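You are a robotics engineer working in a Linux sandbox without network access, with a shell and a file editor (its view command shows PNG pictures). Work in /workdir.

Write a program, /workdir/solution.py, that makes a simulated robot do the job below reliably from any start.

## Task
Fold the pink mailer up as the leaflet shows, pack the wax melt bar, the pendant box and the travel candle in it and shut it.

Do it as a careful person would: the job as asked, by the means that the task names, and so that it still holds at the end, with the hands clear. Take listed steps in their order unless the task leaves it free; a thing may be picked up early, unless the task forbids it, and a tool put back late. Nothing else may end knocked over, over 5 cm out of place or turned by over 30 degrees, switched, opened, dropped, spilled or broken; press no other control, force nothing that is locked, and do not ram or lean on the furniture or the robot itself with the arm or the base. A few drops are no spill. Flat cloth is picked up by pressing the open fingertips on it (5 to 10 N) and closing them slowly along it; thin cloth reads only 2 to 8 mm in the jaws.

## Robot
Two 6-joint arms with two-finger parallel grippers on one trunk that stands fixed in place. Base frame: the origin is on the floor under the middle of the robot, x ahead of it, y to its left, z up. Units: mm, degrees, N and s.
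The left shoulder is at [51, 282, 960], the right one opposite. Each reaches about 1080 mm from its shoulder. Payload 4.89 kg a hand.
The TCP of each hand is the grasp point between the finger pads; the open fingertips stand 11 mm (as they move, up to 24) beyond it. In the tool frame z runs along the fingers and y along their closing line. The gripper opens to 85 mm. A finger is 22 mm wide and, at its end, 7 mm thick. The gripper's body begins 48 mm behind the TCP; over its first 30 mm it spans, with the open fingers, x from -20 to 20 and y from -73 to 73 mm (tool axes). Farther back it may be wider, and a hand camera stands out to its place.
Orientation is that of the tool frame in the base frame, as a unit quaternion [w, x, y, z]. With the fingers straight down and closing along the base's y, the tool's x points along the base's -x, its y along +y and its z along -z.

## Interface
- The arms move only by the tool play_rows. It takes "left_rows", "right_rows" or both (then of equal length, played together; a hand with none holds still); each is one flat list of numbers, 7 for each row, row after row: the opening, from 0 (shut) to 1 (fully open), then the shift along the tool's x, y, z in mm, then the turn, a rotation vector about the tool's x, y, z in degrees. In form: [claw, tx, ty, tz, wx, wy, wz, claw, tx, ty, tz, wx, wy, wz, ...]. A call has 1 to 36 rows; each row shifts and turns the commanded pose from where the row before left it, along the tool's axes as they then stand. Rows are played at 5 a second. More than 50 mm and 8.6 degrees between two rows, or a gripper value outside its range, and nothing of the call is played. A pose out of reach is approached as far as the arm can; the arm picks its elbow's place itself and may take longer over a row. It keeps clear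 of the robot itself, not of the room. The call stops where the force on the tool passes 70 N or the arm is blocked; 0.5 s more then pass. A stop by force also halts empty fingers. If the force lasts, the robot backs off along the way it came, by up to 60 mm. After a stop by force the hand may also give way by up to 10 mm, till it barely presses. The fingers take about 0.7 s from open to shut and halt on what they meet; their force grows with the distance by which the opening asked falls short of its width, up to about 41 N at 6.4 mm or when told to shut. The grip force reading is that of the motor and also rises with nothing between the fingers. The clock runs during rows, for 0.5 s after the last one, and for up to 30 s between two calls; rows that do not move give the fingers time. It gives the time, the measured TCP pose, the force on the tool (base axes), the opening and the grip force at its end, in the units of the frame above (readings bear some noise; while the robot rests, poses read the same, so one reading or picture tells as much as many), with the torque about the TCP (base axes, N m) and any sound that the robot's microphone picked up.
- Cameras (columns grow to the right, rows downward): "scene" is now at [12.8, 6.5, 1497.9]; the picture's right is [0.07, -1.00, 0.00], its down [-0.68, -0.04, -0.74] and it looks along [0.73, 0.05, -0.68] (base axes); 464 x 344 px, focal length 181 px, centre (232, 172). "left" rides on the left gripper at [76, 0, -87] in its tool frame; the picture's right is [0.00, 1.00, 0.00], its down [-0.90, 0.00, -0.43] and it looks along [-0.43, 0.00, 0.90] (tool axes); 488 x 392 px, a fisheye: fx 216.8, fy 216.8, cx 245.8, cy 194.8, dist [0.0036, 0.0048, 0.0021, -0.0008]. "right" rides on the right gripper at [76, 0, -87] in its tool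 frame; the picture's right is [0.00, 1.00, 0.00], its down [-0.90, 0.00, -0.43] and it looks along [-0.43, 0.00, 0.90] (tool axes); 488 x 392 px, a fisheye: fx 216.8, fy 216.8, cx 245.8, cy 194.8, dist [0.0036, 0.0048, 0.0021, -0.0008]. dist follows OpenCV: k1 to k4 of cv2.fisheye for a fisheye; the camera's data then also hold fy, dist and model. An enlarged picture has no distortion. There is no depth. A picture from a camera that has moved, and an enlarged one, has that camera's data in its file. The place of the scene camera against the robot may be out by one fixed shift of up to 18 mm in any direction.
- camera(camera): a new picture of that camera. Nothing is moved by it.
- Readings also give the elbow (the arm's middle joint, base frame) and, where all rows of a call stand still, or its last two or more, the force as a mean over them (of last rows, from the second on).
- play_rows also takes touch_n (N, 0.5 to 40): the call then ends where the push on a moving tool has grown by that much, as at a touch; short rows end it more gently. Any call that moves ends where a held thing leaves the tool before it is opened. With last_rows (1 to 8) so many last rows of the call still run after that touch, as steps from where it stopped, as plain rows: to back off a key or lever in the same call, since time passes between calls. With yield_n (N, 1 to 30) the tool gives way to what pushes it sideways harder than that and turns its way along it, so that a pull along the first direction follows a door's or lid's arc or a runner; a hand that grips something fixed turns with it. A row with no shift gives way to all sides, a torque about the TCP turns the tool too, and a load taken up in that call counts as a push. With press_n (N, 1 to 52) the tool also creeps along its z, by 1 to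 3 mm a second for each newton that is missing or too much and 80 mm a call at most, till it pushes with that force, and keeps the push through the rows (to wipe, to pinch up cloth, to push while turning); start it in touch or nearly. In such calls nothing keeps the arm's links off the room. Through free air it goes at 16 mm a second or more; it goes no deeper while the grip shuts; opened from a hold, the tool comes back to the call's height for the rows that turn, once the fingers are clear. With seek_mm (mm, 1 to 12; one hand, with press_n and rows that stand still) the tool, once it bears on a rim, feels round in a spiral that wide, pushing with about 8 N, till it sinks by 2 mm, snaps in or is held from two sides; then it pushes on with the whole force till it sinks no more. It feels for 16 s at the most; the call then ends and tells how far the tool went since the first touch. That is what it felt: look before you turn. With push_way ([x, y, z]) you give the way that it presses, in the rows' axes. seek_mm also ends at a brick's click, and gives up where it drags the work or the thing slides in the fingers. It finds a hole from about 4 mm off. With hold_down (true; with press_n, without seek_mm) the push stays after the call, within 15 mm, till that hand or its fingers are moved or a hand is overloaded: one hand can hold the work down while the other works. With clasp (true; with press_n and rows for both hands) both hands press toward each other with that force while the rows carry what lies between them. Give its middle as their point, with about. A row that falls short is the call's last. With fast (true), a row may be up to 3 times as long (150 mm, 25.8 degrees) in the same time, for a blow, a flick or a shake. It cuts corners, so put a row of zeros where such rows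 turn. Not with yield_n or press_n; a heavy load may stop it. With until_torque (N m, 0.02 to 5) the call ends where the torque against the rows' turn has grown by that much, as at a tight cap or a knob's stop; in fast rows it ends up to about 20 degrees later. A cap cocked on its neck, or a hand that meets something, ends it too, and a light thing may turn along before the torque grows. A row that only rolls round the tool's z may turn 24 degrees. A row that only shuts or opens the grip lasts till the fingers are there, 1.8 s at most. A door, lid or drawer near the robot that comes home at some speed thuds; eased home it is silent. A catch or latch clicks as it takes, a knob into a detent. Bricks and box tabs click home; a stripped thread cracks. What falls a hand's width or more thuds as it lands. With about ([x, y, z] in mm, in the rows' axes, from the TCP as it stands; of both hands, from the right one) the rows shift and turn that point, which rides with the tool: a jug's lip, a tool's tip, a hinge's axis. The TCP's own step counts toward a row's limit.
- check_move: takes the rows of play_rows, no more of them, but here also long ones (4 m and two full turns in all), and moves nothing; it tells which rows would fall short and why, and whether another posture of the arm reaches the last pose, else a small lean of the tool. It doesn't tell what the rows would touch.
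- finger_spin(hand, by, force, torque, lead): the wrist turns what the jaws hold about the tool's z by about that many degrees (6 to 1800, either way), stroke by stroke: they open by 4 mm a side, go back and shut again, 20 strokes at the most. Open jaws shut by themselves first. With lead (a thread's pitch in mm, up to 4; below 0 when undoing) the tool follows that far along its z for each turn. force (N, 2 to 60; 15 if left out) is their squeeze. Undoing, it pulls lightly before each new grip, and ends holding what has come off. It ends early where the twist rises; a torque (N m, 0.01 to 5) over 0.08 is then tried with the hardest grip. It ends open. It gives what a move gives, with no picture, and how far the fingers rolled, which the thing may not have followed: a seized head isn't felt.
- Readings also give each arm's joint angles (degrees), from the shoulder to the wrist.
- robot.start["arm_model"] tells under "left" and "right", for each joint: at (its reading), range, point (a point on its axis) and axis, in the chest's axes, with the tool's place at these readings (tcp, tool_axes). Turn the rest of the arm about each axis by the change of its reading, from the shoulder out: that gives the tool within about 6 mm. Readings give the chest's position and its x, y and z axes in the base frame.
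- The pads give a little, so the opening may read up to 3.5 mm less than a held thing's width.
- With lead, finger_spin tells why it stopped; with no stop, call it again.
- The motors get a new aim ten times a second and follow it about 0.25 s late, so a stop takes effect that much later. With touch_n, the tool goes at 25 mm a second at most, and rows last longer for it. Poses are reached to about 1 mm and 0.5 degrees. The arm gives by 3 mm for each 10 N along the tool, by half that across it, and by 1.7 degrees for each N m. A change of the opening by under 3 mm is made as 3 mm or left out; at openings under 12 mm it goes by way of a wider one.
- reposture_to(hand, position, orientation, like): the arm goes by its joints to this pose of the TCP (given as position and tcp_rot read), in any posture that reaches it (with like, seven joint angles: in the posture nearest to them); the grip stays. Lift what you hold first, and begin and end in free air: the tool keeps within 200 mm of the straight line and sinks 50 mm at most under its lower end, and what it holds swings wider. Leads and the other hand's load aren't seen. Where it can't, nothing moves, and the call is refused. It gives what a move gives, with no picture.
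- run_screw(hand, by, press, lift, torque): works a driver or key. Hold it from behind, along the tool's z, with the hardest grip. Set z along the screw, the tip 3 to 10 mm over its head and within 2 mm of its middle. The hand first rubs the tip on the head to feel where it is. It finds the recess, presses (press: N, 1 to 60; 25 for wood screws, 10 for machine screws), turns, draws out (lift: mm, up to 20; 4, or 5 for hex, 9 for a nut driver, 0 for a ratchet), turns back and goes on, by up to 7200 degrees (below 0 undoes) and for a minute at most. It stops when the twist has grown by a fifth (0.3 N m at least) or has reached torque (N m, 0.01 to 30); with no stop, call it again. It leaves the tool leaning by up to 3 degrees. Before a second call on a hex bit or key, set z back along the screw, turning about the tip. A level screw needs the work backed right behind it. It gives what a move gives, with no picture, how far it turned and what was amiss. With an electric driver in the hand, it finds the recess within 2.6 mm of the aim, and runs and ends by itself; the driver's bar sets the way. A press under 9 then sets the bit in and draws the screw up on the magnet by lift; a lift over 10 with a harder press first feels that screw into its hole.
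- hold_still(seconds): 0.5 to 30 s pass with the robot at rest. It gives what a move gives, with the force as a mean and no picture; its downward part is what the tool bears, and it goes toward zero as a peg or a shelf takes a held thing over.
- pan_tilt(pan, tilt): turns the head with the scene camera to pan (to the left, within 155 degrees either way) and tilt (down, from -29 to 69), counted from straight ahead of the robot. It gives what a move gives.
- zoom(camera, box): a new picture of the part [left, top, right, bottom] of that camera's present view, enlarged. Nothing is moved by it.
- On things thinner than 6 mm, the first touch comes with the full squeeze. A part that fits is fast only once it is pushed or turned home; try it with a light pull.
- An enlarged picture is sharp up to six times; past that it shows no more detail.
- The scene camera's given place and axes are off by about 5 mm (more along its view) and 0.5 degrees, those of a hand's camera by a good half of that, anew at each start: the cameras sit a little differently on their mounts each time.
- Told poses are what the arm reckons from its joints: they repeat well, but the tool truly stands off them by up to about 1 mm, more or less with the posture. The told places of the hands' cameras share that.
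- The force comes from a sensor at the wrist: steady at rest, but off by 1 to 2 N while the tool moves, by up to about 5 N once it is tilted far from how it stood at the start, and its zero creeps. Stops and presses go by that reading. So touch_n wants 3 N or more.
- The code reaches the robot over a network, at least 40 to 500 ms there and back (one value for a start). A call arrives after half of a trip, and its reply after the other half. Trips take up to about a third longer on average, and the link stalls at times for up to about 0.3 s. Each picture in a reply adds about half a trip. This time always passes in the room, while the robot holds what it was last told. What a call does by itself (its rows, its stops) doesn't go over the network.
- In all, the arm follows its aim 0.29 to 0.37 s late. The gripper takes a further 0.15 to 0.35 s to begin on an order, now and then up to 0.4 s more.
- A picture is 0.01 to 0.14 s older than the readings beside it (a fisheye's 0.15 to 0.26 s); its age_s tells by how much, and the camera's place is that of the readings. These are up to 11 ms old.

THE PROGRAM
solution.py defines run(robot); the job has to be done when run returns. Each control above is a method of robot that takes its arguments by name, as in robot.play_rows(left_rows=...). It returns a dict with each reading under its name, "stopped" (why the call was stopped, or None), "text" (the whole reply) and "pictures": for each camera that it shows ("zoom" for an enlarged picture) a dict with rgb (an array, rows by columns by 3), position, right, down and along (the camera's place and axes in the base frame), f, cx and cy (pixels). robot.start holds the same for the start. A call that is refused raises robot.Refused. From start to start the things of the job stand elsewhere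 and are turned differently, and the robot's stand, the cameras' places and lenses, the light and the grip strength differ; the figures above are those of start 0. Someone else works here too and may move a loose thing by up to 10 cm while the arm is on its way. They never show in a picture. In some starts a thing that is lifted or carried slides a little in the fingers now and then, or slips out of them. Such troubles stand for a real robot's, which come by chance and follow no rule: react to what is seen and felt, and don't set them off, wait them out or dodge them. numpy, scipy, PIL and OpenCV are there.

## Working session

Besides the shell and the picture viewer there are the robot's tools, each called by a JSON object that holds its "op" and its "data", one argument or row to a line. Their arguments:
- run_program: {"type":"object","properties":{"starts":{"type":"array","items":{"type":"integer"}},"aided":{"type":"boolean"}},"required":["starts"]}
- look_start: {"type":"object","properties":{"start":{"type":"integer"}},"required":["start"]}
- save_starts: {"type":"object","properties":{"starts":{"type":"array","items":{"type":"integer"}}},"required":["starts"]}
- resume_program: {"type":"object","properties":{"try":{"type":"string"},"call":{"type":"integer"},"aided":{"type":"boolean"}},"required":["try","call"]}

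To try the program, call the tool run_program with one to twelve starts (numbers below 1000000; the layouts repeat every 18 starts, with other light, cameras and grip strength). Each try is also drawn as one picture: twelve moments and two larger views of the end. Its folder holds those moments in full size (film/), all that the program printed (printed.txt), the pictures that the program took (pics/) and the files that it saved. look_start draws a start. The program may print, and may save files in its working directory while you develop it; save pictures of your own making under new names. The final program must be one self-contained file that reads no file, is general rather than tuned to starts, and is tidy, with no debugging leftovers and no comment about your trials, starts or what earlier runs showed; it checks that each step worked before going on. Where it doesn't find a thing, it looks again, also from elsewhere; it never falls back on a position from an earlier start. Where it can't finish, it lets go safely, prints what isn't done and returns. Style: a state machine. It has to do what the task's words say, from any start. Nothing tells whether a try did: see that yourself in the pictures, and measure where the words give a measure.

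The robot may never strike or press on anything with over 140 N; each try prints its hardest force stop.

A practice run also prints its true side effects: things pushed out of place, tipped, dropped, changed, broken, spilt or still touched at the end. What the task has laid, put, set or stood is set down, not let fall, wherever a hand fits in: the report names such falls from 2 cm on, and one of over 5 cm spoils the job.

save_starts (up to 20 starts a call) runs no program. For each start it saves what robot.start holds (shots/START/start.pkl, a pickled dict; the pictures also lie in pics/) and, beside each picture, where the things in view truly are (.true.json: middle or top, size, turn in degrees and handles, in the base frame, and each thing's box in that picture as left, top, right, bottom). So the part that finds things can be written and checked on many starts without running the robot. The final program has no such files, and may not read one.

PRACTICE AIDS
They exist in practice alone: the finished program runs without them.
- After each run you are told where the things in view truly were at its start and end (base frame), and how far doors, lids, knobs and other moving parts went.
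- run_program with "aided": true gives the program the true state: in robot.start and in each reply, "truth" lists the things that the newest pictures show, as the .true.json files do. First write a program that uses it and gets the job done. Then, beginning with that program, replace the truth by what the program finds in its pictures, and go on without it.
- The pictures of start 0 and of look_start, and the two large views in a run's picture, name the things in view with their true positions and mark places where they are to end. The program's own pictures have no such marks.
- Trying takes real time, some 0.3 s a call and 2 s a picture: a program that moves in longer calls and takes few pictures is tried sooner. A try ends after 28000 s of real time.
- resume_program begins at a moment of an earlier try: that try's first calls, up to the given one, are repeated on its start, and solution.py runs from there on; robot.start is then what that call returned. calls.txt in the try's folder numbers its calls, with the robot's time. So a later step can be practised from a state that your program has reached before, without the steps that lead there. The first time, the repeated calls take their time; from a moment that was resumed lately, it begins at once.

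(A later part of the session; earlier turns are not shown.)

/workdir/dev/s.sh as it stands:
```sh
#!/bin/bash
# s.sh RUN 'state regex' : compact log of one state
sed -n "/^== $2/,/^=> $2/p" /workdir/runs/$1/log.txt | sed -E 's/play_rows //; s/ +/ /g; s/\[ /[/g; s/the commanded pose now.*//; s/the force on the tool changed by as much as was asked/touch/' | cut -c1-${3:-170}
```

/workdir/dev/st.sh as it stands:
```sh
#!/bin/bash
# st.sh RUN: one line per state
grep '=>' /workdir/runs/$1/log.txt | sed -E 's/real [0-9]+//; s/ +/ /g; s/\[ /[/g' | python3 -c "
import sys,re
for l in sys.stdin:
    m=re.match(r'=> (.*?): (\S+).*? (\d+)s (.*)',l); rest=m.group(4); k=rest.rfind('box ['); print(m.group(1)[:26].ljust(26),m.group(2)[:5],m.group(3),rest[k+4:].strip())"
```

{"op": "run_program", "data": {
  "starts": [2064,2121,3001,3004,3009,3011,3014,3016],
  "aided": true
}}

```text
start 2064: the program ran to its end; ended at 801 s after 299 calls; force stops 0; side effects: none; picture: runs/068_start2064/film.png
truly, at the start (base frame, mm): pink mailer middle [772.0, 235.0, 741.0], turned -101.0 degrees; wax melt bar middle [784.0, -279.0, 752.0], turned -159.0 degrees; pink mailer inside top [776.0, 234.0, 743.0], turned -101.0 degrees; pendant box middle [759.0, -198.0, 752.0], turned -166.0 degrees; travel candle middle [733.0, -117.0, 752.0], turned -156.0 degrees; order tray middle [759.0, -198.0, 745.0], turned -162.0 degrees; pink mailer left front ear middle [709.0, 364.0, 741.0], turned to -0.0 degrees (shut 90.0, open 0.0); pink mailer front wall middle [686.0, 252.0, 741.0], turned to 0.0 degrees (shut 90.0, open 0.0); pink mailer left outer wall middle [797.0, 360.0, 741.0], turned to -0.0 degrees (shut 90.0, open 0.0); pink mailer left wall top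 middle [804.0, 397.0, 741.0], turned to 0.0 degrees (shut 90.0, open 0.0); pink mailer right front ear middle [665.0, 140.0, 741.0], turned to -0.0 degrees (shut 90.0, open 0.0); pink mailer left inner wall middle [811.0, 433.0, 741.0], turned to 0.0 degrees (shut 90.0, open 0.0); pink mailer left back ear middle [879.0, 330.0, 741.0], turned to 0.0 degrees (shut 90.0, open 0.0); pink mailer back wall middle [859.0, 218.0, 741.0], turned to -0.0 degrees (shut 90.0, open 0.0); pink mailer right outer wall middle [747.0, 110.0, 741.0], turned to -0.0 degrees (shut 90.0, open 0.0); pink mailer right inner wall middle [733.0, 37.0, 741.0], turned to 0.0 degrees (shut 90.0, open 0.0)
truly, at the end (base frame, mm): pink mailer middle [699.0, 170.0, 741.0], turned -90.0 degrees; pink mailer right wall top middle [699.0, 80.0, 810.0], turned to 89.5 degrees (shut 90.0, open 0.0); pink mailer right outer wall middle [699.0, 76.0, 776.0], turned to 89.6 degrees (shut 90.0, open 0.0); pink mailer right lid wing middle [701.0, 89.0, 782.0], turned to 92.1 degrees (shut 90.0, open 0.0); pink mailer left wall top middle [698.0, 260.0, 810.0], turned to 88.2 degrees (shut 90.0, open 0.0); pink mailer left outer wall middle [698.0, 263.0, 776.0], turned to 89.6 degrees (shut 90.0, open 0.0); pink mailer left inner wall middle [698.0, 256.0, 776.0], turned to 91.2 degrees (shut 90.0, open 0.0); pink mailer lid middle [699.0, 170.0, 807.0], turned to 91.4 degrees (shut 90.0, open 0.0); order tray middle [759.0, -198.0, 745.0], turned -162.0 degrees; pink mailer front wall middle [644.0, 169.0, 775.0], turned to 89.3 degrees (shut 90.0, open 0.0)
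truly, parts that move: pink mailer left front ear turns from 90 (shut) to 0 (open) degrees: -0 at the start, -0 to 152.8 on the way, 89.5 at the end; pink mailer front wall turns from 90 (shut) to 0 (open) degrees: 0 at the start, -3.1 to 89.9 on the way, 89.3 at the end; pink mailer left outer wall turns from 90 (shut) to 0 (open) degrees: -0 at the start, -0 to 90.4 on the way, 89.6 at the end; pink mailer left wall top turns from 90 (shut) to 0 (open) degrees: 0 at the start, 0 to 99.3 on the way, 88.2 at the end; pink mailer right front ear turns from 90 (shut) to 0 (open) degrees: -0 at the start, -0 to 155.8 on the way, 89.8 at the end; pink mailer left inner wall turns from 90 (shut) to 0 (open) degrees: 0 at the start, 0 to 109.5 on the way, 91.2 at the end; pink mailer left back ear turns from 90 (shut) to 0 (open) degrees: 0 at the start, -71.1 to 160.1 on the way, 89.5 at the end; pink mailer back wall turns from 90 (shut) to 0 (open) degrees: -0 at the start, -0.4 to 159 on the way, 91 at the end
The mailer is folded, packed and shut.

start 2121: the program ran to its end; ended at 902 s after 321 calls; force stops 0; side effects: none; picture: runs/068_start2121/film.png
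truly, at the start (base frame, mm): pink mailer middle [773.0, 167.0, 741.0], turned -83.0 degrees; wax melt bar middle [973.0, -240.0, 752.0], turned -87.0 degrees; pink mailer inside top [777.0, 168.0, 743.0], turned -83.0 degrees; pendant box middle [888.0, -240.0, 752.0], turned -94.0 degrees; travel candle middle [803.0, -239.0, 752.0], turned -84.0 degrees; pink mailer left front ear middle [674.0, 271.0, 741.0], turned to -0.0 degrees (shut 90.0, open 0.0); pink mailer front wall middle [686.0, 157.0, 741.0], turned to 0.0 degrees (shut 90.0, open 0.0); pink mailer left outer wall middle [758.0, 294.0, 741.0], turned to -0.0 degrees (shut 90.0, open 0.0); pink mailer left wall top middle [754.0, 331.0, 741.0], turned to 0.0 degrees (shut 90.0, open 0.0); pink mailer left inner wall middle [750.0, 368.0, 741.0], turned to 0.0 degrees (shut 90.0, open 0.0); pink mailer right front ear middle [700.0, 44.0, 741.0], turned to -0.0 degrees (shut 90.0, open 0.0); pink mailer left back ear middle [846.0, 291.0, 741.0], turned to 0.0 degrees (shut 90.0, open 0.0); pink mailer back wall middle [861.0, 178.0, 741.0], turned to -0.0 degrees (shut 90.0, open 0.0); pink mailer right outer wall middle [788.0, 41.0, 741.0], turned to -0.0 degrees (shut 90.0, open 0.0); pink mailer right wall top middle [792.0, 4.0, 741.0], turned to 0.0 degrees (shut 90.0, open 0.0); pink mailer right back ear middle [872.0, 64.0, 741.0], turned to 0.0 degrees (shut 90.0, open 0.0)
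truly, at the end (base frame, mm): pink mailer middle [699.0, 170.0, 741.0], turned -91.0 degrees; pink mailer right wall top middle [698.0, 80.0, 810.0], turned to 87.9 degrees (shut 90.0, open 0.0); pink mailer right outer wall middle [698.0, 77.0, 776.0], turned to 89.6 degrees (shut 90.0, open 0.0); pink mailer right lid wing middle [700.0, 89.0, 782.0], turned to 92.6 degrees (shut 90.0, open 0.0); pink mailer left wall top middle [700.0, 260.0, 810.0], turned to 88.4 degrees (shut 90.0, open 0.0); pink mailer left outer wall middle [700.0, 264.0, 776.0], turned to 89.6 degrees (shut 90.0, open 0.0); pink mailer left inner wall middle [700.0, 257.0, 776.0], turned to 91.0 degrees (shut 90.0, open 0.0); pink mailer lid middle [700.0, 170.0, 807.0], turned to 91.4 degrees (shut 90.0, open 0.0); pink mailer front wall middle [645.0, 171.0, 775.0], turned to 89.3 degrees (shut 90.0, open 0.0); order tray middle [888.0, -240.0, 745.0], turned -90.0 degrees
truly, parts that move: pink mailer left front ear turns from 90 (shut) to 0 (open) degrees: -0 at the start, -0 to 155 on the way, 89.5 at the end; pink mailer front wall turns from 90 (shut) to 0 (open) degrees: 0 at the start, -3 to 90 on the way, 89.3 at the end; pink mailer left outer wall turns from 90 (shut) to 0 (open) degrees: -0 at the start, -0 to 90.4 on the way, 89.6 at the end; pink mailer left wall top turns from 90 (shut) to 0 (open) degrees: 0 at the start, 0 to 99.3 on the way, 88.4 at the end; pink mailer left inner wall turns from 90 (shut) to 0 (open) degrees: 0 at the start, 0 to 110.5 on the way, 91 at the end; pink mailer right front ear turns from 90 (shut) to 0 (open) degrees: -0 at the start, -0 to 153.7 on the way, 89.9 at the end; pink mailer left back ear turns from 90 (shut) to 0 (open)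 degrees: 0 at the start, -71.7 to 159.5 on the way, 89.5 at the end; pink mailer back wall turns from 90 (shut) to 0 (open) degrees: -0 at the start, -0.3 to 159.2 on the way, 91 at the end
Did not manage to take the wax melt bar (try 1).
The mailer is folded, packed and shut.

start 3001: the program ran to its end; ended at 860 s after 303 calls; force stops 0; side effects: none; picture: runs/068_start3001/film.png
truly, at the start (base frame, mm): pink mailer middle [732.0, 306.0, 741.0], turned -76.0 degrees; wax melt bar middle [725.0, -94.0, 752.0], turned 15.0 degrees; pink mailer inside top [735.0, 307.0, 743.0], turned -76.0 degrees; pendant box middle [742.0, -177.0, 752.0], turned 8.0 degrees; travel candle middle [760.0, -260.0, 752.0], turned 18.0 degrees; pink mailer left front ear middle [620.0, 395.0, 741.0], turned to -0.0 degrees (shut 90.0, open 0.0); pink mailer left outer wall middle [700.0, 430.0, 741.0], turned to -0.0 degrees (shut 90.0, open 0.0); pink mailer left wall top middle [691.0, 466.0, 741.0], turned to 0.0 degrees (shut 90.0, open 0.0); pink mailer left inner wall middle [682.0, 502.0, 741.0], turned to 0.0 degrees (shut 90.0, open 0.0); pink mailer front wall middle [647.0, 285.0, 741.0], turned to 0.0 degrees (shut 90.0, open 0.0); pink mailer left back ear middle [787.0, 438.0, 741.0], turned to 0.0 degrees (shut 90.0, open 0.0); order tray middle [742.0, -177.0, 745.0], turned 12.0 degrees; pink mailer back wall middle [817.0, 328.0, 741.0], turned to -0.0 degrees (shut 90.0, open 0.0); pink mailer right front ear middle [676.0, 175.0, 741.0], turned to -0.0 degrees (shut 90.0, open 0.0); pink mailer left lid wing middle [874.0, 453.0, 741.0], turned to 0.0 degrees (shut 90.0, open 0.0); pink mailer right outer wall middle [763.0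, 183.0, 741.0], turned to -0.0 degrees (shut 90.0, open 0.0)
truly, at the end (base frame, mm): pink mailer middle [696.0, 170.0, 741.0], turned -90.0 degrees; pink mailer right wall top middle [696.0, 80.0, 810.0], turned to 86.2 degrees (shut 90.0, open 0.0); pink mailer right outer wall middle [696.0, 77.0, 776.0], turned to 89.6 degrees (shut 90.0, open 0.0); pink mailer right lid wing middle [697.0, 89.0, 782.0], turned to 92.4 degrees (shut 90.0, open 0.0); pink mailer left wall top middle [697.0, 260.0, 810.0], turned to 86.4 degrees (shut 90.0, open 0.0); pink mailer left outer wall middle [697.0, 264.0, 776.0], turned to 89.6 degrees (shut 90.0, open 0.0); pink mailer left inner wall middle [697.0, 257.0, 776.0], turned to 92.9 degrees (shut 90.0, open 0.0); pink mailer lid middle [696.0, 170.0, 807.0], turned to 91.4 degrees (shut 90.0, open 0.0); order tray middle [743.0, -177.0, 745.0], turned 12.0 degrees; pink mailer front wall middle [642.0, 171.0, 775.0], turned to 89.3 degrees (shut 90.0, open 0.0)
truly, parts that move: pink mailer left front ear turns from 90 (shut) to 0 (open) degrees: -0 at the start, -0 to 153.3 on the way, 89.5 at the end; pink mailer left outer wall turns from 90 (shut) to 0 (open) degrees: -0 at the start, -0.3 to 90.4 on the way, 89.6 at the end; pink mailer left wall top turns from 90 (shut) to 0 (open) degrees: 0 at the start, 0 to 99.3 on the way, 86.4 at the end; pink mailer left inner wall turns from 90 (shut) to 0 (open) degrees: 0 at the start, 0 to 111.1 on the way, 92.9 at the end; pink mailer front wall turns from 90 (shut) to 0 (open) degrees: 0 at the start, -3.2 to 90.1 on the way, 89.3 at the end; pink mailer left back ear turns from 90 (shut) to 0 (open) degrees: 0 at the start, -71.1 to 159.1 on the way, 89.5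 at the end; pink mailer back wall turns from 90 (shut) to 0 (open) degrees: -0 at the start, -0.4 to 159 on the way, 91 at the end; pink mailer right front ear turns from 90 (shut) to 0 (open) degrees: -0 at the start, -0 to 155 on the way, 89.9 at the end
The mailer is folded, packed and shut.

start 3004: the program ran to its end; ended at 867 s after 330 calls; force stops 0; side effects: none; picture: runs/068_start3004/film.png
truly, at the start (base frame, mm): pink mailer middle [768.0, 235.0, 741.0], turned -106.0 degrees; wax melt bar middle [779.0, -254.0, 752.0], turned -171.0 degrees; pink mailer inside top [772.0, 234.0, 743.0], turned -106.0 degrees; pendant box middle [769.0, -169.0, 752.0], turned -178.0 degrees; travel candle middle [760.0, -85.0, 752.0], turned -168.0 degrees; pink mailer right front ear middle [653.0, 150.0, 741.0], turned to -0.0 degrees (shut 90.0, open 0.0); pink mailer front wall middle [684.0, 260.0, 741.0], turned to 0.0 degrees (shut 90.0, open 0.0); pink mailer right outer wall middle [732.0, 113.0, 741.0], turned to -0.0 degrees (shut 90.0, open 0.0); pink mailer right wall top middle [722.0, 77.0, 741.0], turned to 0.0 degrees (shut 90.0, open 0.0); order tray middle [769.0, -169.0, 745.0], turned -174.0 degrees; pink mailer left front ear middle [717.0, 369.0, 741.0], turned to -0.0 degrees (shut 90.0, open 0.0); pink mailer right inner wall middle [711.0, 42.0, 741.0], turned to 0.0 degrees (shut 90.0, open 0.0); pink mailer right back ear middle [819.0, 102.0, 741.0], turned to 0.0 degrees (shut 90.0, open 0.0); pink mailer left outer wall middle [804.0, 358.0, 741.0], turned to -0.0 degrees (shut 90.0, open 0.0); pink mailer back wall middle [852.0, 211.0, 741.0], turned to -0.0 degrees (shut 90.0, open 0.0); pink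 mailer left wall top middle [814.0, 394.0, 741.0], turned to 0.0 degrees (shut 90.0, open 0.0)
truly, at the end (base frame, mm): pink mailer middle [698.0, 172.0, 741.0], turned -89.0 degrees; pink mailer right wall top middle [699.0, 82.0, 810.0], turned to 86.5 degrees (shut 90.0, open 0.0); pink mailer right outer wall middle [699.0, 78.0, 776.0], turned to 89.6 degrees (shut 90.0, open 0.0); pink mailer right lid wing middle [700.0, 91.0, 782.0], turned to 92.8 degrees (shut 90.0, open 0.0); pink mailer right inner wall middle [699.0, 85.0, 776.0], turned to 92.9 degrees (shut 90.0, open 0.0); pink mailer left wall top middle [697.0, 262.0, 810.0], turned to 86.0 degrees (shut 90.0, open 0.0); pink mailer left outer wall middle [697.0, 265.0, 776.0], turned to 89.6 degrees (shut 90.0, open 0.0); pink mailer left inner wall middle [697.0, 258.0, 777.0], turned to 93.4 degrees (shut 90.0, open 0.0); pink mailer lid middle [698.0, 172.0, 807.0], turned to 91.4 degrees (shut 90.0, open 0.0); order tray middle [769.0, -169.0, 745.0], turned -174.0 degrees; pink mailer front wall middle [643.0, 171.0, 775.0], turned to 89.3 degrees (shut 90.0, open 0.0)
truly, parts that move: pink mailer right front ear turns from 90 (shut) to 0 (open) degrees: -0 at the start, -0 to 153.8 on the way, 89.7 at the end; pink mailer front wall turns from 90 (shut) to 0 (open) degrees: 0 at the start, -3 to 90 on the way, 89.3 at the end; pink mailer right outer wall turns from 90 (shut) to 0 (open) degrees: -0 at the start, -0 to 90.4 on the way, 89.6 at the end; pink mailer right wall top turns from 90 (shut) to 0 (open) degrees: 0 at the start, 0 to 99.5 on the way, 86.5 at the end; pink mailer left front ear turns from 90 (shut) to 0 (open) degrees: -0 at the start, -0 to 155.7 on the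 way, 89.5 at the end; pink mailer right inner wall turns from 90 (shut) to 0 (open) degrees: 0 at the start, 0 to 108.7 on the way, 92.9 at the end; pink mailer right back ear turns from 90 (shut) to 0 (open) degrees: 0 at the start, -73.3 to 156.6 on the way, 89.6 at the end; pink mailer left outer wall turns from 90 (shut) to 0 (open) degrees: -0 at the start, -0 to 90.4 on the way, 89.6 at the end
Did not manage to take the wax melt bar (try 1).
Did not manage to take the wax melt bar (try 2).
The mailer is folded, packed and shut.

start 3009: the program ran to its end; ended at 832 s after 295 calls; force stops 0; side effects: none; picture: runs/068_start3009/film.png
truly, at the start (base frame, mm): pink mailer middle [744.0, 253.0, 741.0], turned -103.0 degrees; wax melt bar middle [892.0, -91.0, 752.0], turned -81.0 degrees; pink mailer inside top [748.0, 252.0, 743.0], turned -103.0 degrees; pendant box middle [807.0, -100.0, 752.0], turned -88.0 degrees; travel candle middle [723.0, -108.0, 752.0], turned -78.0 degrees; pink mailer front wall middle [658.0, 272.0, 741.0], turned to 0.0 degrees (shut 90.0, open 0.0); pink mailer left front ear middle [684.0, 383.0, 741.0], turned to -0.0 degrees (shut 90.0, open 0.0); pink mailer right front ear middle [634.0, 161.0, 741.0], turned to -0.0 degrees (shut 90.0, open 0.0); pink mailer left outer wall middle [772.0, 377.0, 741.0], turned to -0.0 degrees (shut 90.0, open 0.0); pink mailer right outer wall middle [716.0, 129.0, 741.0], turned to -0.0 degrees (shut 90.0, open 0.0); pink mailer left wall top middle [780.0, 414.0, 741.0], turned to 0.0 degrees (shut 90.0, open 0.0); pink mailer right wall top middle [708.0, 92.0, 741.0], turned to 0.0 degrees (shut 90.0, open 0.0); pink mailer left inner wall middle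 [788.0, 450.0, 741.0], turned to 0.0 degrees (shut 90.0, open 0.0); pink mailer back wall middle [830.0, 234.0, 741.0], turned to -0.0 degrees (shut 90.0, open 0.0); pink mailer right inner wall middle [700.0, 56.0, 741.0], turned to 0.0 degrees (shut 90.0, open 0.0); pink mailer left back ear middle [853.0, 345.0, 741.0], turned to 0.0 degrees (shut 90.0, open 0.0)
truly, at the end (base frame, mm): pink mailer right wall top middle [696.0, 80.0, 810.0], turned to 89.3 degrees (shut 90.0, open 0.0); pink mailer right outer wall middle [696.0, 76.0, 776.0], turned to 89.6 degrees (shut 90.0, open 0.0); pink mailer right lid wing middle [698.0, 89.0, 782.0], turned to 92.3 degrees (shut 90.0, open 0.0); pink mailer left wall top middle [696.0, 260.0, 810.0], turned to 88.6 degrees (shut 90.0, open 0.0); pink mailer left outer wall middle [696.0, 263.0, 776.0], turned to 89.6 degrees (shut 90.0, open 0.0); pink mailer left inner wall middle [696.0, 256.0, 776.0], turned to 90.8 degrees (shut 90.0, open 0.0); order tray middle [808.0, -100.0, 745.0], turned -84.0 degrees; pink mailer lid middle [697.0, 170.0, 807.0], turned to 91.4 degrees (shut 90.0, open 0.0); pink mailer front wall middle [642.0, 170.0, 775.0], turned to 89.3 degrees (shut 90.0, open 0.0)
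truly, parts that move: pink mailer front wall turns from 90 (shut) to 0 (open) degrees: 0 at the start, -3 to 89.9 on the way, 89.3 at the end; pink mailer left front ear turns from 90 (shut) to 0 (open) degrees: -0 at the start, -0 to 153.1 on the way, 89.5 at the end; pink mailer right front ear turns from 90 (shut) to 0 (open) degrees: -0 at the start, -0 to 156.1 on the way, 89.8 at the end; pink mailer left outer wall turns from 90 (shut) to 0 (open) degrees: -0 at the start, -0.5 to 90.4 on the way, 89.6 at the end; pink mailer right outer wall turns from 90 (shut) to 0 (open) degrees: -0 at the start, -0 to 90.4 on the way, 89.6 at the end; pink mailer left wall top turns from 90 (shut) to 0 (open) degrees: 0 at the start, 0 to 99.3 on the way, 88.6 at the end; pink mailer right wall top turns from 90 (shut) to 0 (open) degrees: 0 at the start, 0 to 99.1 on the way, 89.3 at the end; pink mailer left inner wall turns from 90 (shut) to 0 (open) degrees: 0 at the start, 0 to 108.7 on the way, 90.8 at the end
The mailer is folded, packed and shut.

start 3011: the program ran to its end; ended at 777 s after 307 calls; force stops 0; side effects: none; picture: runs/068_start3011/film.png
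truly, at the start (base frame, mm): pink mailer middle [728.0, 232.0, 741.0], turned -113.0 degrees; wax melt bar middle [922.0, -84.0, 752.0], turned -66.0 degrees; pink mailer inside top [732.0, 230.0, 743.0], turned -113.0 degrees; pendant box middle [843.0, -114.0, 752.0], turned -73.0 degrees; travel candle middle [763.0, -145.0, 752.0], turned -63.0 degrees; pink mailer front wall middle [648.0, 267.0, 741.0], turned to 0.0 degrees (shut 90.0, open 0.0); order tray middle [843.0, -114.0, 745.0], turned -69.0 degrees; pink mailer left front ear middle [694.0, 371.0, 741.0], turned to -0.0 degrees (shut 90.0, open 0.0); pink mailer right front ear middle [604.0, 162.0, 741.0], turned to -0.0 degrees (shut 90.0, open 0.0); pink mailer left outer wall middle [779.0, 349.0, 741.0], turned to -0.0 degrees (shut 90.0, open 0.0); pink mailer right outer wall middle [678.0, 115.0, 741.0], turned to -0.0 degrees (shut 90.0, open 0.0); pink mailer left wall top middle [794.0, 383.0, 741.0], turned to 0.0 degrees (shut 90.0, open 0.0); pink mailer right wall top middle [663.0, 80.0, 741.0], turned to 0.0 degrees (shut 90.0, open 0.0); pink mailer back wall middle [809.0, 197.0, 741.0], turned to -0.0 degrees (shut 90.0, open 0.0); yellow rainbow t-shirt middle [994.0, -349.0, 773.0], its own corners (two of the hem, then the upper outer ends) [[928.0, -352.0, 741.0], [984.0, -354.0, 741.0], [1022.0, -448.0, 741.0], [936.0, -271.0, 746.0]], the middle of its top edge [1077.0, -355.0, 742.0], 20% lying open; pink mailer left back ear middle [853.0, 302.0, 741.0], turned to 0.0 degrees (shut 90.0, open 0.0)
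truly, at the end (base frame, mm): pink mailer right wall top middle [695.0, 80.0, 810.0], turned to 88.2 degrees (shut 90.0, open 0.0); pink mailer right outer wall middle [695.0, 77.0, 776.0], turned to 89.6 degrees (shut 90.0, open 0.0); pink mailer right lid wing middle [697.0, 90.0, 782.0], turned to 93.7 degrees (shut 90.0, open 0.0); pink mailer left wall top middle [695.0, 261.0, 810.0], turned to 85.6 degrees (shut 90.0, open 0.0); pink mailer left outer wall middle [695.0, 264.0, 776.0], turned to 89.6 degrees (shut 90.0, open 0.0); pink mailer left inner wall middle [695.0, 257.0, 777.0], turned to 93.8 degrees (shut 90.0, open 0.0); pink mailer lid middle [696.0, 170.0, 807.0], turned to 91.4 degrees (shut 90.0, open 0.0); order tray middle [844.0, -114.0, 745.0], turned -69.0 degrees; pink mailer front wall middle [641.0, 171.0, 775.0], turned to 89.3 degrees (shut 90.0, open 0.0)
truly, parts that move: pink mailer front wall turns from 90 (shut) to 0 (open) degrees: 0 at the start, -3 to 89.9 on the way, 89.3 at the end; pink mailer left front ear turns from 90 (shut) to 0 (open) degrees: -0 at the start, -0 to 153.7 on the way, 89.5 at the end; pink mailer right front ear turns from 90 (shut) to 0 (open) degrees: -0 at the start, -0 to 155.3 on the way, 89.8 at the end; pink mailer left outer wall turns from 90 (shut) to 0 (open) degrees: -0 at the start, -0 to 90.4 on the way, 89.6 at the end; pink mailer right outer wall turns from 90 (shut) to 0 (open) degrees: -0 at the start, -0 to 90.4 on the way, 89.6 at the end; pink mailer left wall top turns from 90 (shut) to 0 (open) degrees: 0 at the start, 0 to 99.6 on the way, 85.6 at the end; pink mailer right wall top turns from 90 (shut) to 0 (open) degrees: 0 at the start, 0 to 99.4 on the way, 88.2 at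 the end; pink mailer back wall turns from 90 (shut) to 0 (open) degrees: -0 at the start, -0.3 to 159.3 on the way, 91 at the end
The mailer is folded, packed and shut.

start 3014: the program ran to its end; ended at 787 s after 313 calls; force stops 0; side effects: none; picture: runs/068_start3014/film.png
truly, at the start (base frame, mm): pink mailer middle [742.0, 244.0, 741.0], turned -78.0 degrees; wax melt bar middle [920.0, 6.0, 752.0], turned 10.0 degrees; pink mailer inside top [746.0, 245.0, 743.0], turned -78.0 degrees; pendant box middle [930.0, -78.0, 752.0], turned 3.0 degrees; travel candle middle [940.0, -163.0, 752.0], turned 13.0 degrees; pink mailer left front ear middle [634.0, 338.0, 741.0], turned to -0.0 degrees (shut 90.0, open 0.0); pink mailer left wall top middle [708.0, 406.0, 741.0], turned to 0.0 degrees (shut 90.0, open 0.0); pink mailer left outer wall middle [716.0, 369.0, 741.0], turned to -0.0 degrees (shut 90.0, open 0.0); pink mailer left inner wall middle [700.0, 442.0, 741.0], turned to 0.0 degrees (shut 90.0, open 0.0); pink mailer front wall middle [656.0, 226.0, 741.0], turned to 0.0 degrees (shut 90.0, open 0.0); pink mailer left back ear middle [803.0, 374.0, 741.0], turned to 0.0 degrees (shut 90.0, open 0.0); pink mailer back wall middle [828.0, 263.0, 741.0], turned to -0.0 degrees (shut 90.0, open 0.0); pink mailer left lid wing middle [890.0, 385.0, 741.0], turned to 0.0 degrees (shut 90.0, open 0.0); pink mailer right front ear middle [681.0, 115.0, 741.0], turned to -0.0 degrees (shut 90.0, open 0.0); pink mailer right outer wall middle [768.0, 120.0, 741.0], turned to -0.0 degrees (shut 90.0, open 0.0); pink mailer lid middle [913.0, 280.0, 741.0], turned to -0.0 degrees (shut 90.0, open 0.0)
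truly, at the end (base frame, mm): pink mailer right wall top middle [696.0, 79.0, 810.0], turned to 86.9 degrees (shut 90.0, open 0.0); pink mailer right outer wall middle [696.0, 76.0, 776.0], turned to 89.6 degrees (shut 90.0, open 0.0); pink mailer right lid wing middle [698.0, 88.0, 782.0], turned to 92.5 degrees (shut 90.0, open 0.0); pink mailer left wall top middle [699.0, 260.0, 810.0], turned to 87.5 degrees (shut 90.0, open 0.0); pink mailer left outer wall middle [699.0, 263.0, 776.0], turned to 89.6 degrees (shut 90.0, open 0.0); pink mailer left inner wall middle [699.0, 256.0, 776.0], turned to 91.9 degrees (shut 90.0, open 0.0); pink mailer lid middle [698.0, 169.0, 807.0], turned to 91.4 degrees (shut 90.0, open 0.0); pink mailer front wall middle [644.0, 170.0, 775.0], turned to 89.3 degrees (shut 90.0, open 0.0); order tray middle [930.0, -79.0, 745.0], turned 7.0 degrees
truly, parts that move: pink mailer left front ear turns from 90 (shut) to 0 (open) degrees: -0 at the start, -0 to 153.4 on the way, 89.5 at the end; pink mailer left wall top turns from 90 (shut) to 0 (open) degrees: 0 at the start, 0 to 99.3 on the way, 87.5 at the end; pink mailer left outer wall turns from 90 (shut) to 0 (open) degrees: -0 at the start, -0 to 90.4 on the way, 89.6 at the end; pink mailer left inner wall turns from 90 (shut) to 0 (open) degrees: 0 at the start, 0 to 110.6 on the way, 91.9 at the end; pink mailer front wall turns from 90 (shut) to 0 (open) degrees: 0 at the start, -3 to 89.9 on the way, 89.3 at the end; pink mailer left back ear turns from 90 (shut) to 0 (open) degrees: 0 at the start, -71.8 to 158.8 on the way, 89.5 at the end; pink mailer back wall turns from 90 (shut) to 0 (open) degrees: -0 at the start, -0.3 to 159.2 on the way, 91.1 at the end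; pink mailer left lid wing turns from 90 (shut) to 0 (open) degrees: 0 at the start, 0 to 157.2 on the way, 93.1 at the end
The mailer is folded, packed and shut.

start 3016: the program ran to its end; ended at 765 s after 319 calls; force stops 0; side effects: none; picture: runs/068_start3016/film.png
truly, at the start (base frame, mm): pink mailer middle [768.0, 226.0, 741.0], turned -123.0 degrees; wax melt bar middle [986.0, -119.0, 752.0], turned -78.0 degrees; pink mailer inside top [771.0, 224.0, 743.0], turned -123.0 degrees; pendant box middle [902.0, -133.0, 752.0], turned -85.0 degrees; travel candle middle [819.0, -146.0, 752.0], turned -75.0 degrees; pink mailer front wall middle [694.0, 274.0, 741.0], turned to 0.0 degrees (shut 90.0, open 0.0); pink mailer left front ear middle [758.0, 369.0, 741.0], turned to -0.0 degrees (shut 90.0, open 0.0); pink mailer right front ear middle [633.0, 179.0, 741.0], turned to -0.0 degrees (shut 90.0, open 0.0); pink mailer left outer wall middle [838.0, 333.0, 741.0], turned to -0.0 degrees (shut 90.0, open 0.0); pink mailer left wall top middle [858.0, 364.0, 741.0], turned to 0.0 degrees (shut 90.0, open 0.0); pink mailer right outer wall middle [698.0, 120.0, 741.0], turned to -0.0 degrees (shut 90.0, open 0.0); pink mailer left inner wall middle [878.0, 395.0, 741.0], turned to 0.0 degrees (shut 90.0, open 0.0); pink mailer right wall top middle [678.0, 89.0, 741.0], turned to 0.0 degrees (shut 90.0, open 0.0); pink mailer back wall middle [842.0, 178.0, 741.0], turned to -0.0 degrees (shut 90.0, open 0.0); pink mailer left back ear middle [903.0, 274.0, 741.0], turned to 0.0 degrees (shut 90.0, open 0.0); pink mailer right inner wall middle [658.0, 58.0, 741.0], turned to 0.0 degrees (shut 90.0, open 0.0)
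truly, at the end (base frame, mm): pink mailer right wall top middle [698.0, 78.0, 810.0], turned to 89.7 degrees (shut 90.0, open 0.0); pink mailer right outer wall middle [698.0, 74.0, 776.0], turned to 89.6 degrees (shut 90.0, open 0.0); pink mailer right lid wing middle [700.0, 87.0, 782.0], turned to 92.4 degrees (shut 90.0, open 0.0); pink mailer left wall top middle [700.0, 258.0, 810.0], turned to 84.9 degrees (shut 90.0, open 0.0); pink mailer left outer wall middle [700.0, 261.0, 776.0], turned to 89.6 degrees (shut 90.0, open 0.0); pink mailer left inner wall middle [700.0, 254.0, 777.0], turned to 94.5 degrees (shut 90.0, open 0.0); pink mailer lid middle [700.0, 168.0, 807.0], turned to 91.4 degrees (shut 90.0, open 0.0); pink mailer front wall middle [645.0, 169.0, 775.0], turned to 89.4 degrees (shut 90.0, open 0.0); order tray middle [903.0, -133.0, 745.0], turned -81.0 degrees
truly, parts that move: pink mailer front wall turns from 90 (shut) to 0 (open) degrees: 0 at the start, -3 to 90 on the way, 89.4 at the end; pink mailer left front ear turns from 90 (shut) to 0 (open) degrees: -0 at the start, -0 to 154.9 on the way, 89.5 at the end; pink mailer right front ear turns from 90 (shut) to 0 (open) degrees: -0 at the start, -0 to 155.3 on the way, 89.8 at the end; pink mailer left outer wall turns from 90 (shut) to 0 (open) degrees: -0 at the start, -2.2 to 90.4 on the way, 89.6 at the end; pink mailer left wall top turns from 90 (shut) to 0 (open) degrees: 0 at the start, 0 to 99.1 on the way, 84.9 at the end; pink mailer right outer wall turns from 90 (shut) to 0 (open) degrees: -0 at the start, -0 to 90.4 on the way, 89.6 at the end; pink mailer left inner wall turns from 90 (shut) to 0 (open) degrees: 0 at the start, 0 to 110.1 on the way, 94.5 at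 the end; pink mailer right wall top turns from 90 (shut) to 0 (open) degrees: 0 at the start, 0 to 99.2 on the way, 89.7 at the end
The mailer is folded, packed and shut.
```

```bash
cd /workdir; for r in 068_start3016 068_start3004; do echo $r; dev/st.sh $r | cut -c1-150; done; dev/s.sh 068_start3016 'lock the' 220
```

```text
068_start3016
find the blank             True 1 [768. 226.] -33 z741 t0 err [-1.1 0.7 3.5] -0.3
find the table's edge      True 6 [768. 226.] -33 z741 t0 err [1. 0.8 3. ] -0.2
draw the blank near        True 24 [677. 248.] -7 z742 t0 err [1.7 0.6 2. ] -0.0
calibrate the cameras      True 50 [677. 248.] -7 z742 t0 err [0.5 0.3 0.1] -0.4
draw the blank to the tabl True 65 [669. 247.] -2 z741 t0 err [1.4 0.3 -0.3] -0.4
fold the back wall         True 130 [667. 247.] -2 z741 t0 err [-1.3 0.1 -0.3] -0.7
fold the front wall        True 155 [623. 248.] 0 z744 t1 err [0.3 -0.5 -0.3] -0.8
fold the left back ear     True 190 [623. 247.] 0 z744 t1 err [-0.8 0.5 -0.3] -1.1
fold the left front ear    True 220 [623. 247.] 0 z744 t1 err [-0.6 0.5 -0.3] -1.0
pass the front wall to the True 236 [623. 247.] -1 z744 t2 err [-0.6 0.5 -0.3] -0.0
fold the right back ear    True 268 [623. 247.] -1 z744 t2 err [0.2 0.5 -0.3] -0.0
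fold the right front ear   True 299 [623. 247.] -1 z744 t2 err [0.1 0.5 -0.3] -0.0
roll the right side wall o True 337 [623. 247.] -1 z744 t1 err [0.1 0.5 -0.3] -0.0
lock the right side wall   True 357 [623. 247.] -1 z744 t1 err [0.2 -1.4 -0.3] 0.2
pass the front wall to the True 373 [623. 247.] -1 z744 t1 err [0.2 -1.4 -0.3] 0.2
roll the left side wall ov True 396 [623. 246.] -1 z743 t1 err [0.2 -0.4 -0.3] 0.2
lock the left side wall    True 416 [623. 246.] -1 z744 t1 err [-0.8 0.6 -0.3] -0.7
set the box on the table   True 444 [697. 167.] 0 z742 t0 err [-1.1 -0.1 -0.3] -0.5
take the wax melt bar      True 461 [697. 168.] 0 z742 t0 err [-1.1 -1.1 -0.3] -0.5
lay the wax melt bar in    True 483 [697. 168.] 0 z741 t0 err [1.5 -1.1 -0.3] -0.5
push the wax melt bar asid True 501 [697. 168.] 0 z741 t0 err [1.4 -1.1 -0.3] -0.5
take the pendant box       True 520 [697. 168.] 0 z741 t0 err [1.4 -1.1 -0.3] -0.5
lay the pendant box in     True 544 [698. 168.] 0 z741 t0 err [0.5 -1.1 -0.3] -0.6
push the pendant box aside True 562 [698. 168.] 0 z741 t0 err [0.5 -1.1 -0.3] -0.7
take the travel candle     True 579 [698. 168.] 0 z741 t0 err [0.5 -1.1 -0.3] -0.7
lay the travel candle in   True 599 [698. 168.] 0 z741 t0 err [0.8 -1.1 -0.3] -0.7
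fold the right wing        True 631 [698. 168.] 0 z741 t0 err [0.6 -1.1 -0.3] -0.8
pass the rim to the right  True 652 [698. 168.] 0 z741 t0 err [0.6 -0.3 -0.3] -0.8
fold the left wing         True 682 [698. 168.] 0 z741 t0 err [0.6 -0.3 -0.3] -0.6
fold the tuck flap         True 712 [700. 168.] -1 z741 t0 err [-1.4 -0.3 -0.3] 0.4
shut the lid               True 748 [699. 168.] -1 z741 t0 err [-0.4 -0.3 -0.3] 0.4
clear the hands            True 765 [699. 168.] -1 z741 t0 err [-0.4 -0.3 -0.3] 0.4
068_start3004
find the blank             True 1 [768. 235.] -16 z741 t0 err [-6.3 -2.2 7.2] -0.5
find the table's edge      True 6 [768. 235.] -16 z741 t0 err [-4. -1.1 5.6] -0.5
draw the blank near        True 25 [672. 247.] 0 z741 t0 err [-4.4 0.1 4.5] -0.2
calibrate the cameras      True 54 [672. 247.] 0 z741 t0 err [-0.4 0.7 0. ] 0.4
draw the blank to the tabl True 71 [667. 248.] 0 z742 t0 err [-0.3 -0.8 0. ] 0.6
fold the back wall         True 143 [666. 247.] -1 z741 t0 err [-1.2 0.6 0. ] 0.6
fold the front wall        True 171 [621. 247.] 0 z742 t0 err [-0. 0.3 0. ] 0.8
fold the left back ear     True 207 [621. 247.] 0 z742 t1 err [-0.2 0.3 0. ] 0.7
fold the left front ear    True 240 [620. 247.] 0 z742 t1 err [0.7 0.3 0. ] 0.9
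pass the front wall to the True 258 [621. 248.] 1 z742 t1 err [-0.4 -0.7 0. ] -0.1
fold the right back ear    True 292 [621. 248.] 1 z742 t1 err [0.7 -0.7 0. ] 0.4
fold the right front ear   True 324 [621. 248.] 1 z742 t1 err [0.9 -0.7 0. ] 0.4
roll the right side wall o True 367 [621. 248.] 1 z742 t1 err [0.9 -0.7 0. ] 0.4
lock the right side wall   True 388 [621. 248.] 1 z742 t1 err [0.4 -0.6 0. ] 0.5
pass the front wall to the True 406 [621. 248.] 1 z742 t1 err [0.4 -0.6 0. ] 0.5
roll the left side wall ov True 431 [621. 248.] 1 z742 t0 err [0.4 -0.6 0. ] 0.5
lock the left side wall    True 452 [621. 248.] 1 z742 t0 err [0.1 0.3 0. ] 0.8
set the box on the table   True 482 [694. 169.] 0 z742 t0 err [0.2 -0.3 0. ] 0.9
take the wax melt bar      False 496 [694. 170.] 0 z742 t0 err [0.2 -1.3 0. ] 0.9
take the wax melt bar      False 520 [695. 170.] 0 z742 t0 err [-0.8 -1.3 0. ] 0.9
take the wax melt bar      True 538 [695. 170.] 0 z742 t0 err [-0.8 -1.3 0. ] 0.9
lay the wax melt bar in    True 562 [695. 170.] 0 z741 t0 err [0.8 -1.3 0. ] 0.5
push the wax melt bar asid True 581 [695. 170.] 0 z741 t0 err [1. -1.3 0. ] 0.6
take the pendant box       True 601 [695. 170.] 0 z741 t0 err [1. -1.3 0. ] 0.6
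lay the pendant box in     True 627 [695. 170.] 0 z741 t0 err [1.1 -1.3 0. ] 0.5
push the pendant box aside True 647 [695. 170.] 0 z741 t0 err [0.7 -1.3 0. ] 0.6
take the travel candle     True 667 [695. 170.] 0 z741 t0 err [0.7 -1.3 0. ] 0.6
lay the travel candle in   True 689 [695. 170.] 0 z741 t0 err [0.8 -1.3 0. ] 0.6
fold the right wing        True 722 [695. 170.] 0 z741 t0 err [1.1 -1.3 0. ] 0.6
pass the rim to the right  True 747 [696. 170.] 1 z741 t0 err [0.1 0.5 0. ] -0.4
fold the left wing         True 778 [696. 171.] 1 z741 t0 err [0.1 -0.5 0. ] 0.4
fold the tuck flap         True 810 [698. 171.] 1 z741 t0 err [-1.9 -0.5 0. ] 0.4
shut the lid               True 849 [698. 172.] 1 z741 t0 err [-1.9 -1.5 0. ] 0.4
clear the hands            True 867 [698. 172.] 1 z741 t0 err [-1.9 -1.5 0. ] 0.4
== lock the right side wall (after call 118)
 119 339s r 7r tips[-3.9 -82.2 22. ] F[0.7 0.4 2.3] gap 28.0 grip 1 | LFE=92 RFE=92 LBE=94 RBE=93 F=89 B=91 RO=90 RT=99 RI=60 lid=-12? stopped in row 7 (right hand): the held thing left the tool; the commanded pose is no
 120 340s r 1r tips[-3.8 -82.2 22.2] F[1. -0.2 1.1] gap 28.0 grip 2 | LFE=92 RFE=92 LBE=94 RBE=93 F=88 B=91 RO=90 RT=99 RI=60 lid=-12?
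 121 342s r 7r tips[-3.8 -90.9 23.4] F[0.6 -3.3 2.7] gap 9.2 grip 37 | LFE=92 RFE=90 LBE=94 RBE=90 F=88 B=91 RO=90 RT=70 RI=110 lid=-12?
 122 343s r 2r tips[-3.8 -90.9 23.4] F[0.6 -3.3 2.5] gap 9.2 grip 37 | LFE=92 RFE=90 LBE=94 RBE=90 F=88 B=91 RO=90 RT=70 RI=110 lid=-12?
 123 344s r 4r tips[-3.5 -88.9 23.2] F[-1.2 -4.4 8. ] gap 9.2 grip 37 press_n=8 | LFE=92 RFE=90 LBE=94 RBE=90 F=88 B=91 RO=90 RT=70 RI=110 lid=-12?
 124 347s r 1r tips[-3.7 -89.2 24.3] F[0.6 -0.3 -0.1] gap 25.2 grip 0 | LFE=92 RFE=90 LBE=94 RBE=90 F=88 B=91 RO=90 RT=76 RI=103 lid=-12?
 125 348s r 5r tips[0.2 -87.7 88.7] F[0.6 -0.3 -0.2] gap 25.2 grip 0 | LFE=92 RFE=90 LBE=94 RBE=90 F=88 B=91? RO=90 RT=77 RI=102 lid=-12
 SHORT [0.2 2.4 -3.6]
 126 350s r 4r tips[0.2 -90. 76.1] F[0.5 0.1 0.4] gap 0.0 grip 29 | LFE=92 RFE=90 LBE=94 RBE=90 F=88 B=91? RO=90 RT=77 RI=102 lid=-12
 127 352s r 6r tips[0.2 -88.7 71.6] F[-7.7 0.1 20.9] gap 0.0 grip 27 press_n=22 | LFE=92 RFE=90 LBE=94 RBE=90 F=89 B=91? RO=90 RT=91 RI=90 lid=-12 heard: click, click
 128 354s r 3r tips[0.3 -90. 102.3] F[0.6 0. 0.2] gap 0.0 grip 28 | LFE=92 RFE=90 LBE=94 RBE=90 F=89 B=91? RO=90 RT=90 RI=90 lid=-12
 SHORT [0. -1.1 -4.3]
 129 357s r 14r tips[10.1 -106.5 229.8] F[0.4 0.3 -0.4] gap 0.0 grip 28 | LFE=92 RFE=90 LBE=94 RBE=90? F=89 B=91 RO=90? RT=90? RI=90? lid=-12
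 130 357s camera | LFE=92 RFE=90 LBE=94 RBE=90? F=89 B=91 RO=90? RT=90? RI=90? lid=-12
 align [623.1 244.3 739.7] -0.8 moved [0.1 -1.3 0. ] share 0.71
=> lock the right side wall: True 357s real 1584 LFE=92 RFE=90 LBE=94 RBE=90? F=89 B=91 RO=90? RT=90? RI=90? lid=-12 box [623. 247.] -1 z744 t1 err [0.2 -1.4 -0.3] 0.2
== lock the left side wall (after call 142)
 143 399s l 7r tips[-4.2 82.5 21.8] F[-1. -2.4 1.8] gap 28.0 grip 1 | LFE=92 RFE=90 LBE=93 RBE=90 F=89 B=91? LO=90 RO=90 LT=99 RT=90 LI=61 RI=90 lid=-12?
 144 401s l 7r tips[-4.5 90.4 23.2] F[0.8 1.4 1.9] gap 9.2 grip 37 | LFE=90 RFE=90 LBE=90 RBE=90 F=90 B=91? LO=90 RO=90 LT=70 RT=90 LI=110 RI=90 lid=-12?
 145 402s l 2r tips[-4.5 90.5 23.2] F[0.8 1.6 1.7] gap 9.2 grip 37 | LFE=90 RFE=90 LBE=90 RBE=90 F=90 B=91? LO=90 RO=90 LT=70 RT=90 LI=110 RI=90 lid=-12?
 146 404s l 4r tips[-3.6 89. 21.7] F[-1.6 1.6 7.1] gap 9.2 grip 37 press_n=8 | LFE=90 RFE=90 LBE=90 RBE=90 F=90 B=91? LO=90 RO=90 LT=70 RT=90 LI=110 RI=90 lid=-12?
 147 406s l 1r tips[-4.1 89.5 22.3] F[-0.7 0.1 -0.4] gap 25.2 grip 0 | LFE=90 RFE=90 LBE=90 RBE=90 F=89 B=91? LO=90 RO=90 LT=76 RT=90 LI=103 RI=90 lid=-12?
 148 408s l 5r tips[0.3 89. 89.3] F[-0.4 0.6 -0.7] gap 25.2 grip 0 | LFE=90 RFE=90 LBE=90 RBE=90? F=89 B=91? LO=90 RO=90 LT=77 RT=90 LI=102 RI=90 lid=-12?
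 149 409s l 4r tips[0.1 90.1 76.1] F[-0.6 -0.5 0.7] gap 0.0 grip 29 | LFE=90 RFE=90 LBE=90 RBE=90? F=89 B=91? LO=90 RO=90 LT=77 RT=90 LI=102 RI=90 lid=-12?
 150 411s l 6r tips[0.4 90. 72.5] F[-6.8 -2.5 19.3] gap 0.0 grip 27 press_n=22 | LFE=90 RFE=90 LBE=90 RBE=90? F=90 B=91? LO=90 RO=90 LT=85 RT=90 LI=95 RI=90 lid=-12? heard: click, click
 151 412s l 3r tips[0.3 90. 105.1] F[-0.3 0.5 -0.9] gap 0.0 grip 29 | LFE=90 RFE=90 LBE=90? RBE=90 F=89 B=91? LO=90 RO=90 LT=85 RT=90 LI=94 RI=90 lid=-12?
 152 416s l 14r tips[9.6 106. 229.6] F[-0.1 0.2 -0.2] gap 0.0 grip 29 | LFE=90? RFE=90 LBE=90? RBE=90 F=89 B=91 LO=90? RO=90 LT=85? RT=90 LI=94? RI=90 lid=-12
 153 416s camera | LFE=90? RFE=90 LBE=90? RBE=90 F=89 B=91 LO=90? RO=90 LT=85? RT=90 LI=94? RI=90 lid=-12
 align [622.2 246.5 739.7] -1.7 moved [-1. -0.1 0. ] share 0.68
=> lock the left side wall: True 416s real 1890 LFE=90? RFE=90 LBE=90? RBE=90 F=89 B=91 LO=90? RO=90 LT=85? RT=90 LI=94? RI=90 lid=-12 box [623. 246.] -1 z744 t1 err [-0.8 0.6 -0.3] -0.7
```

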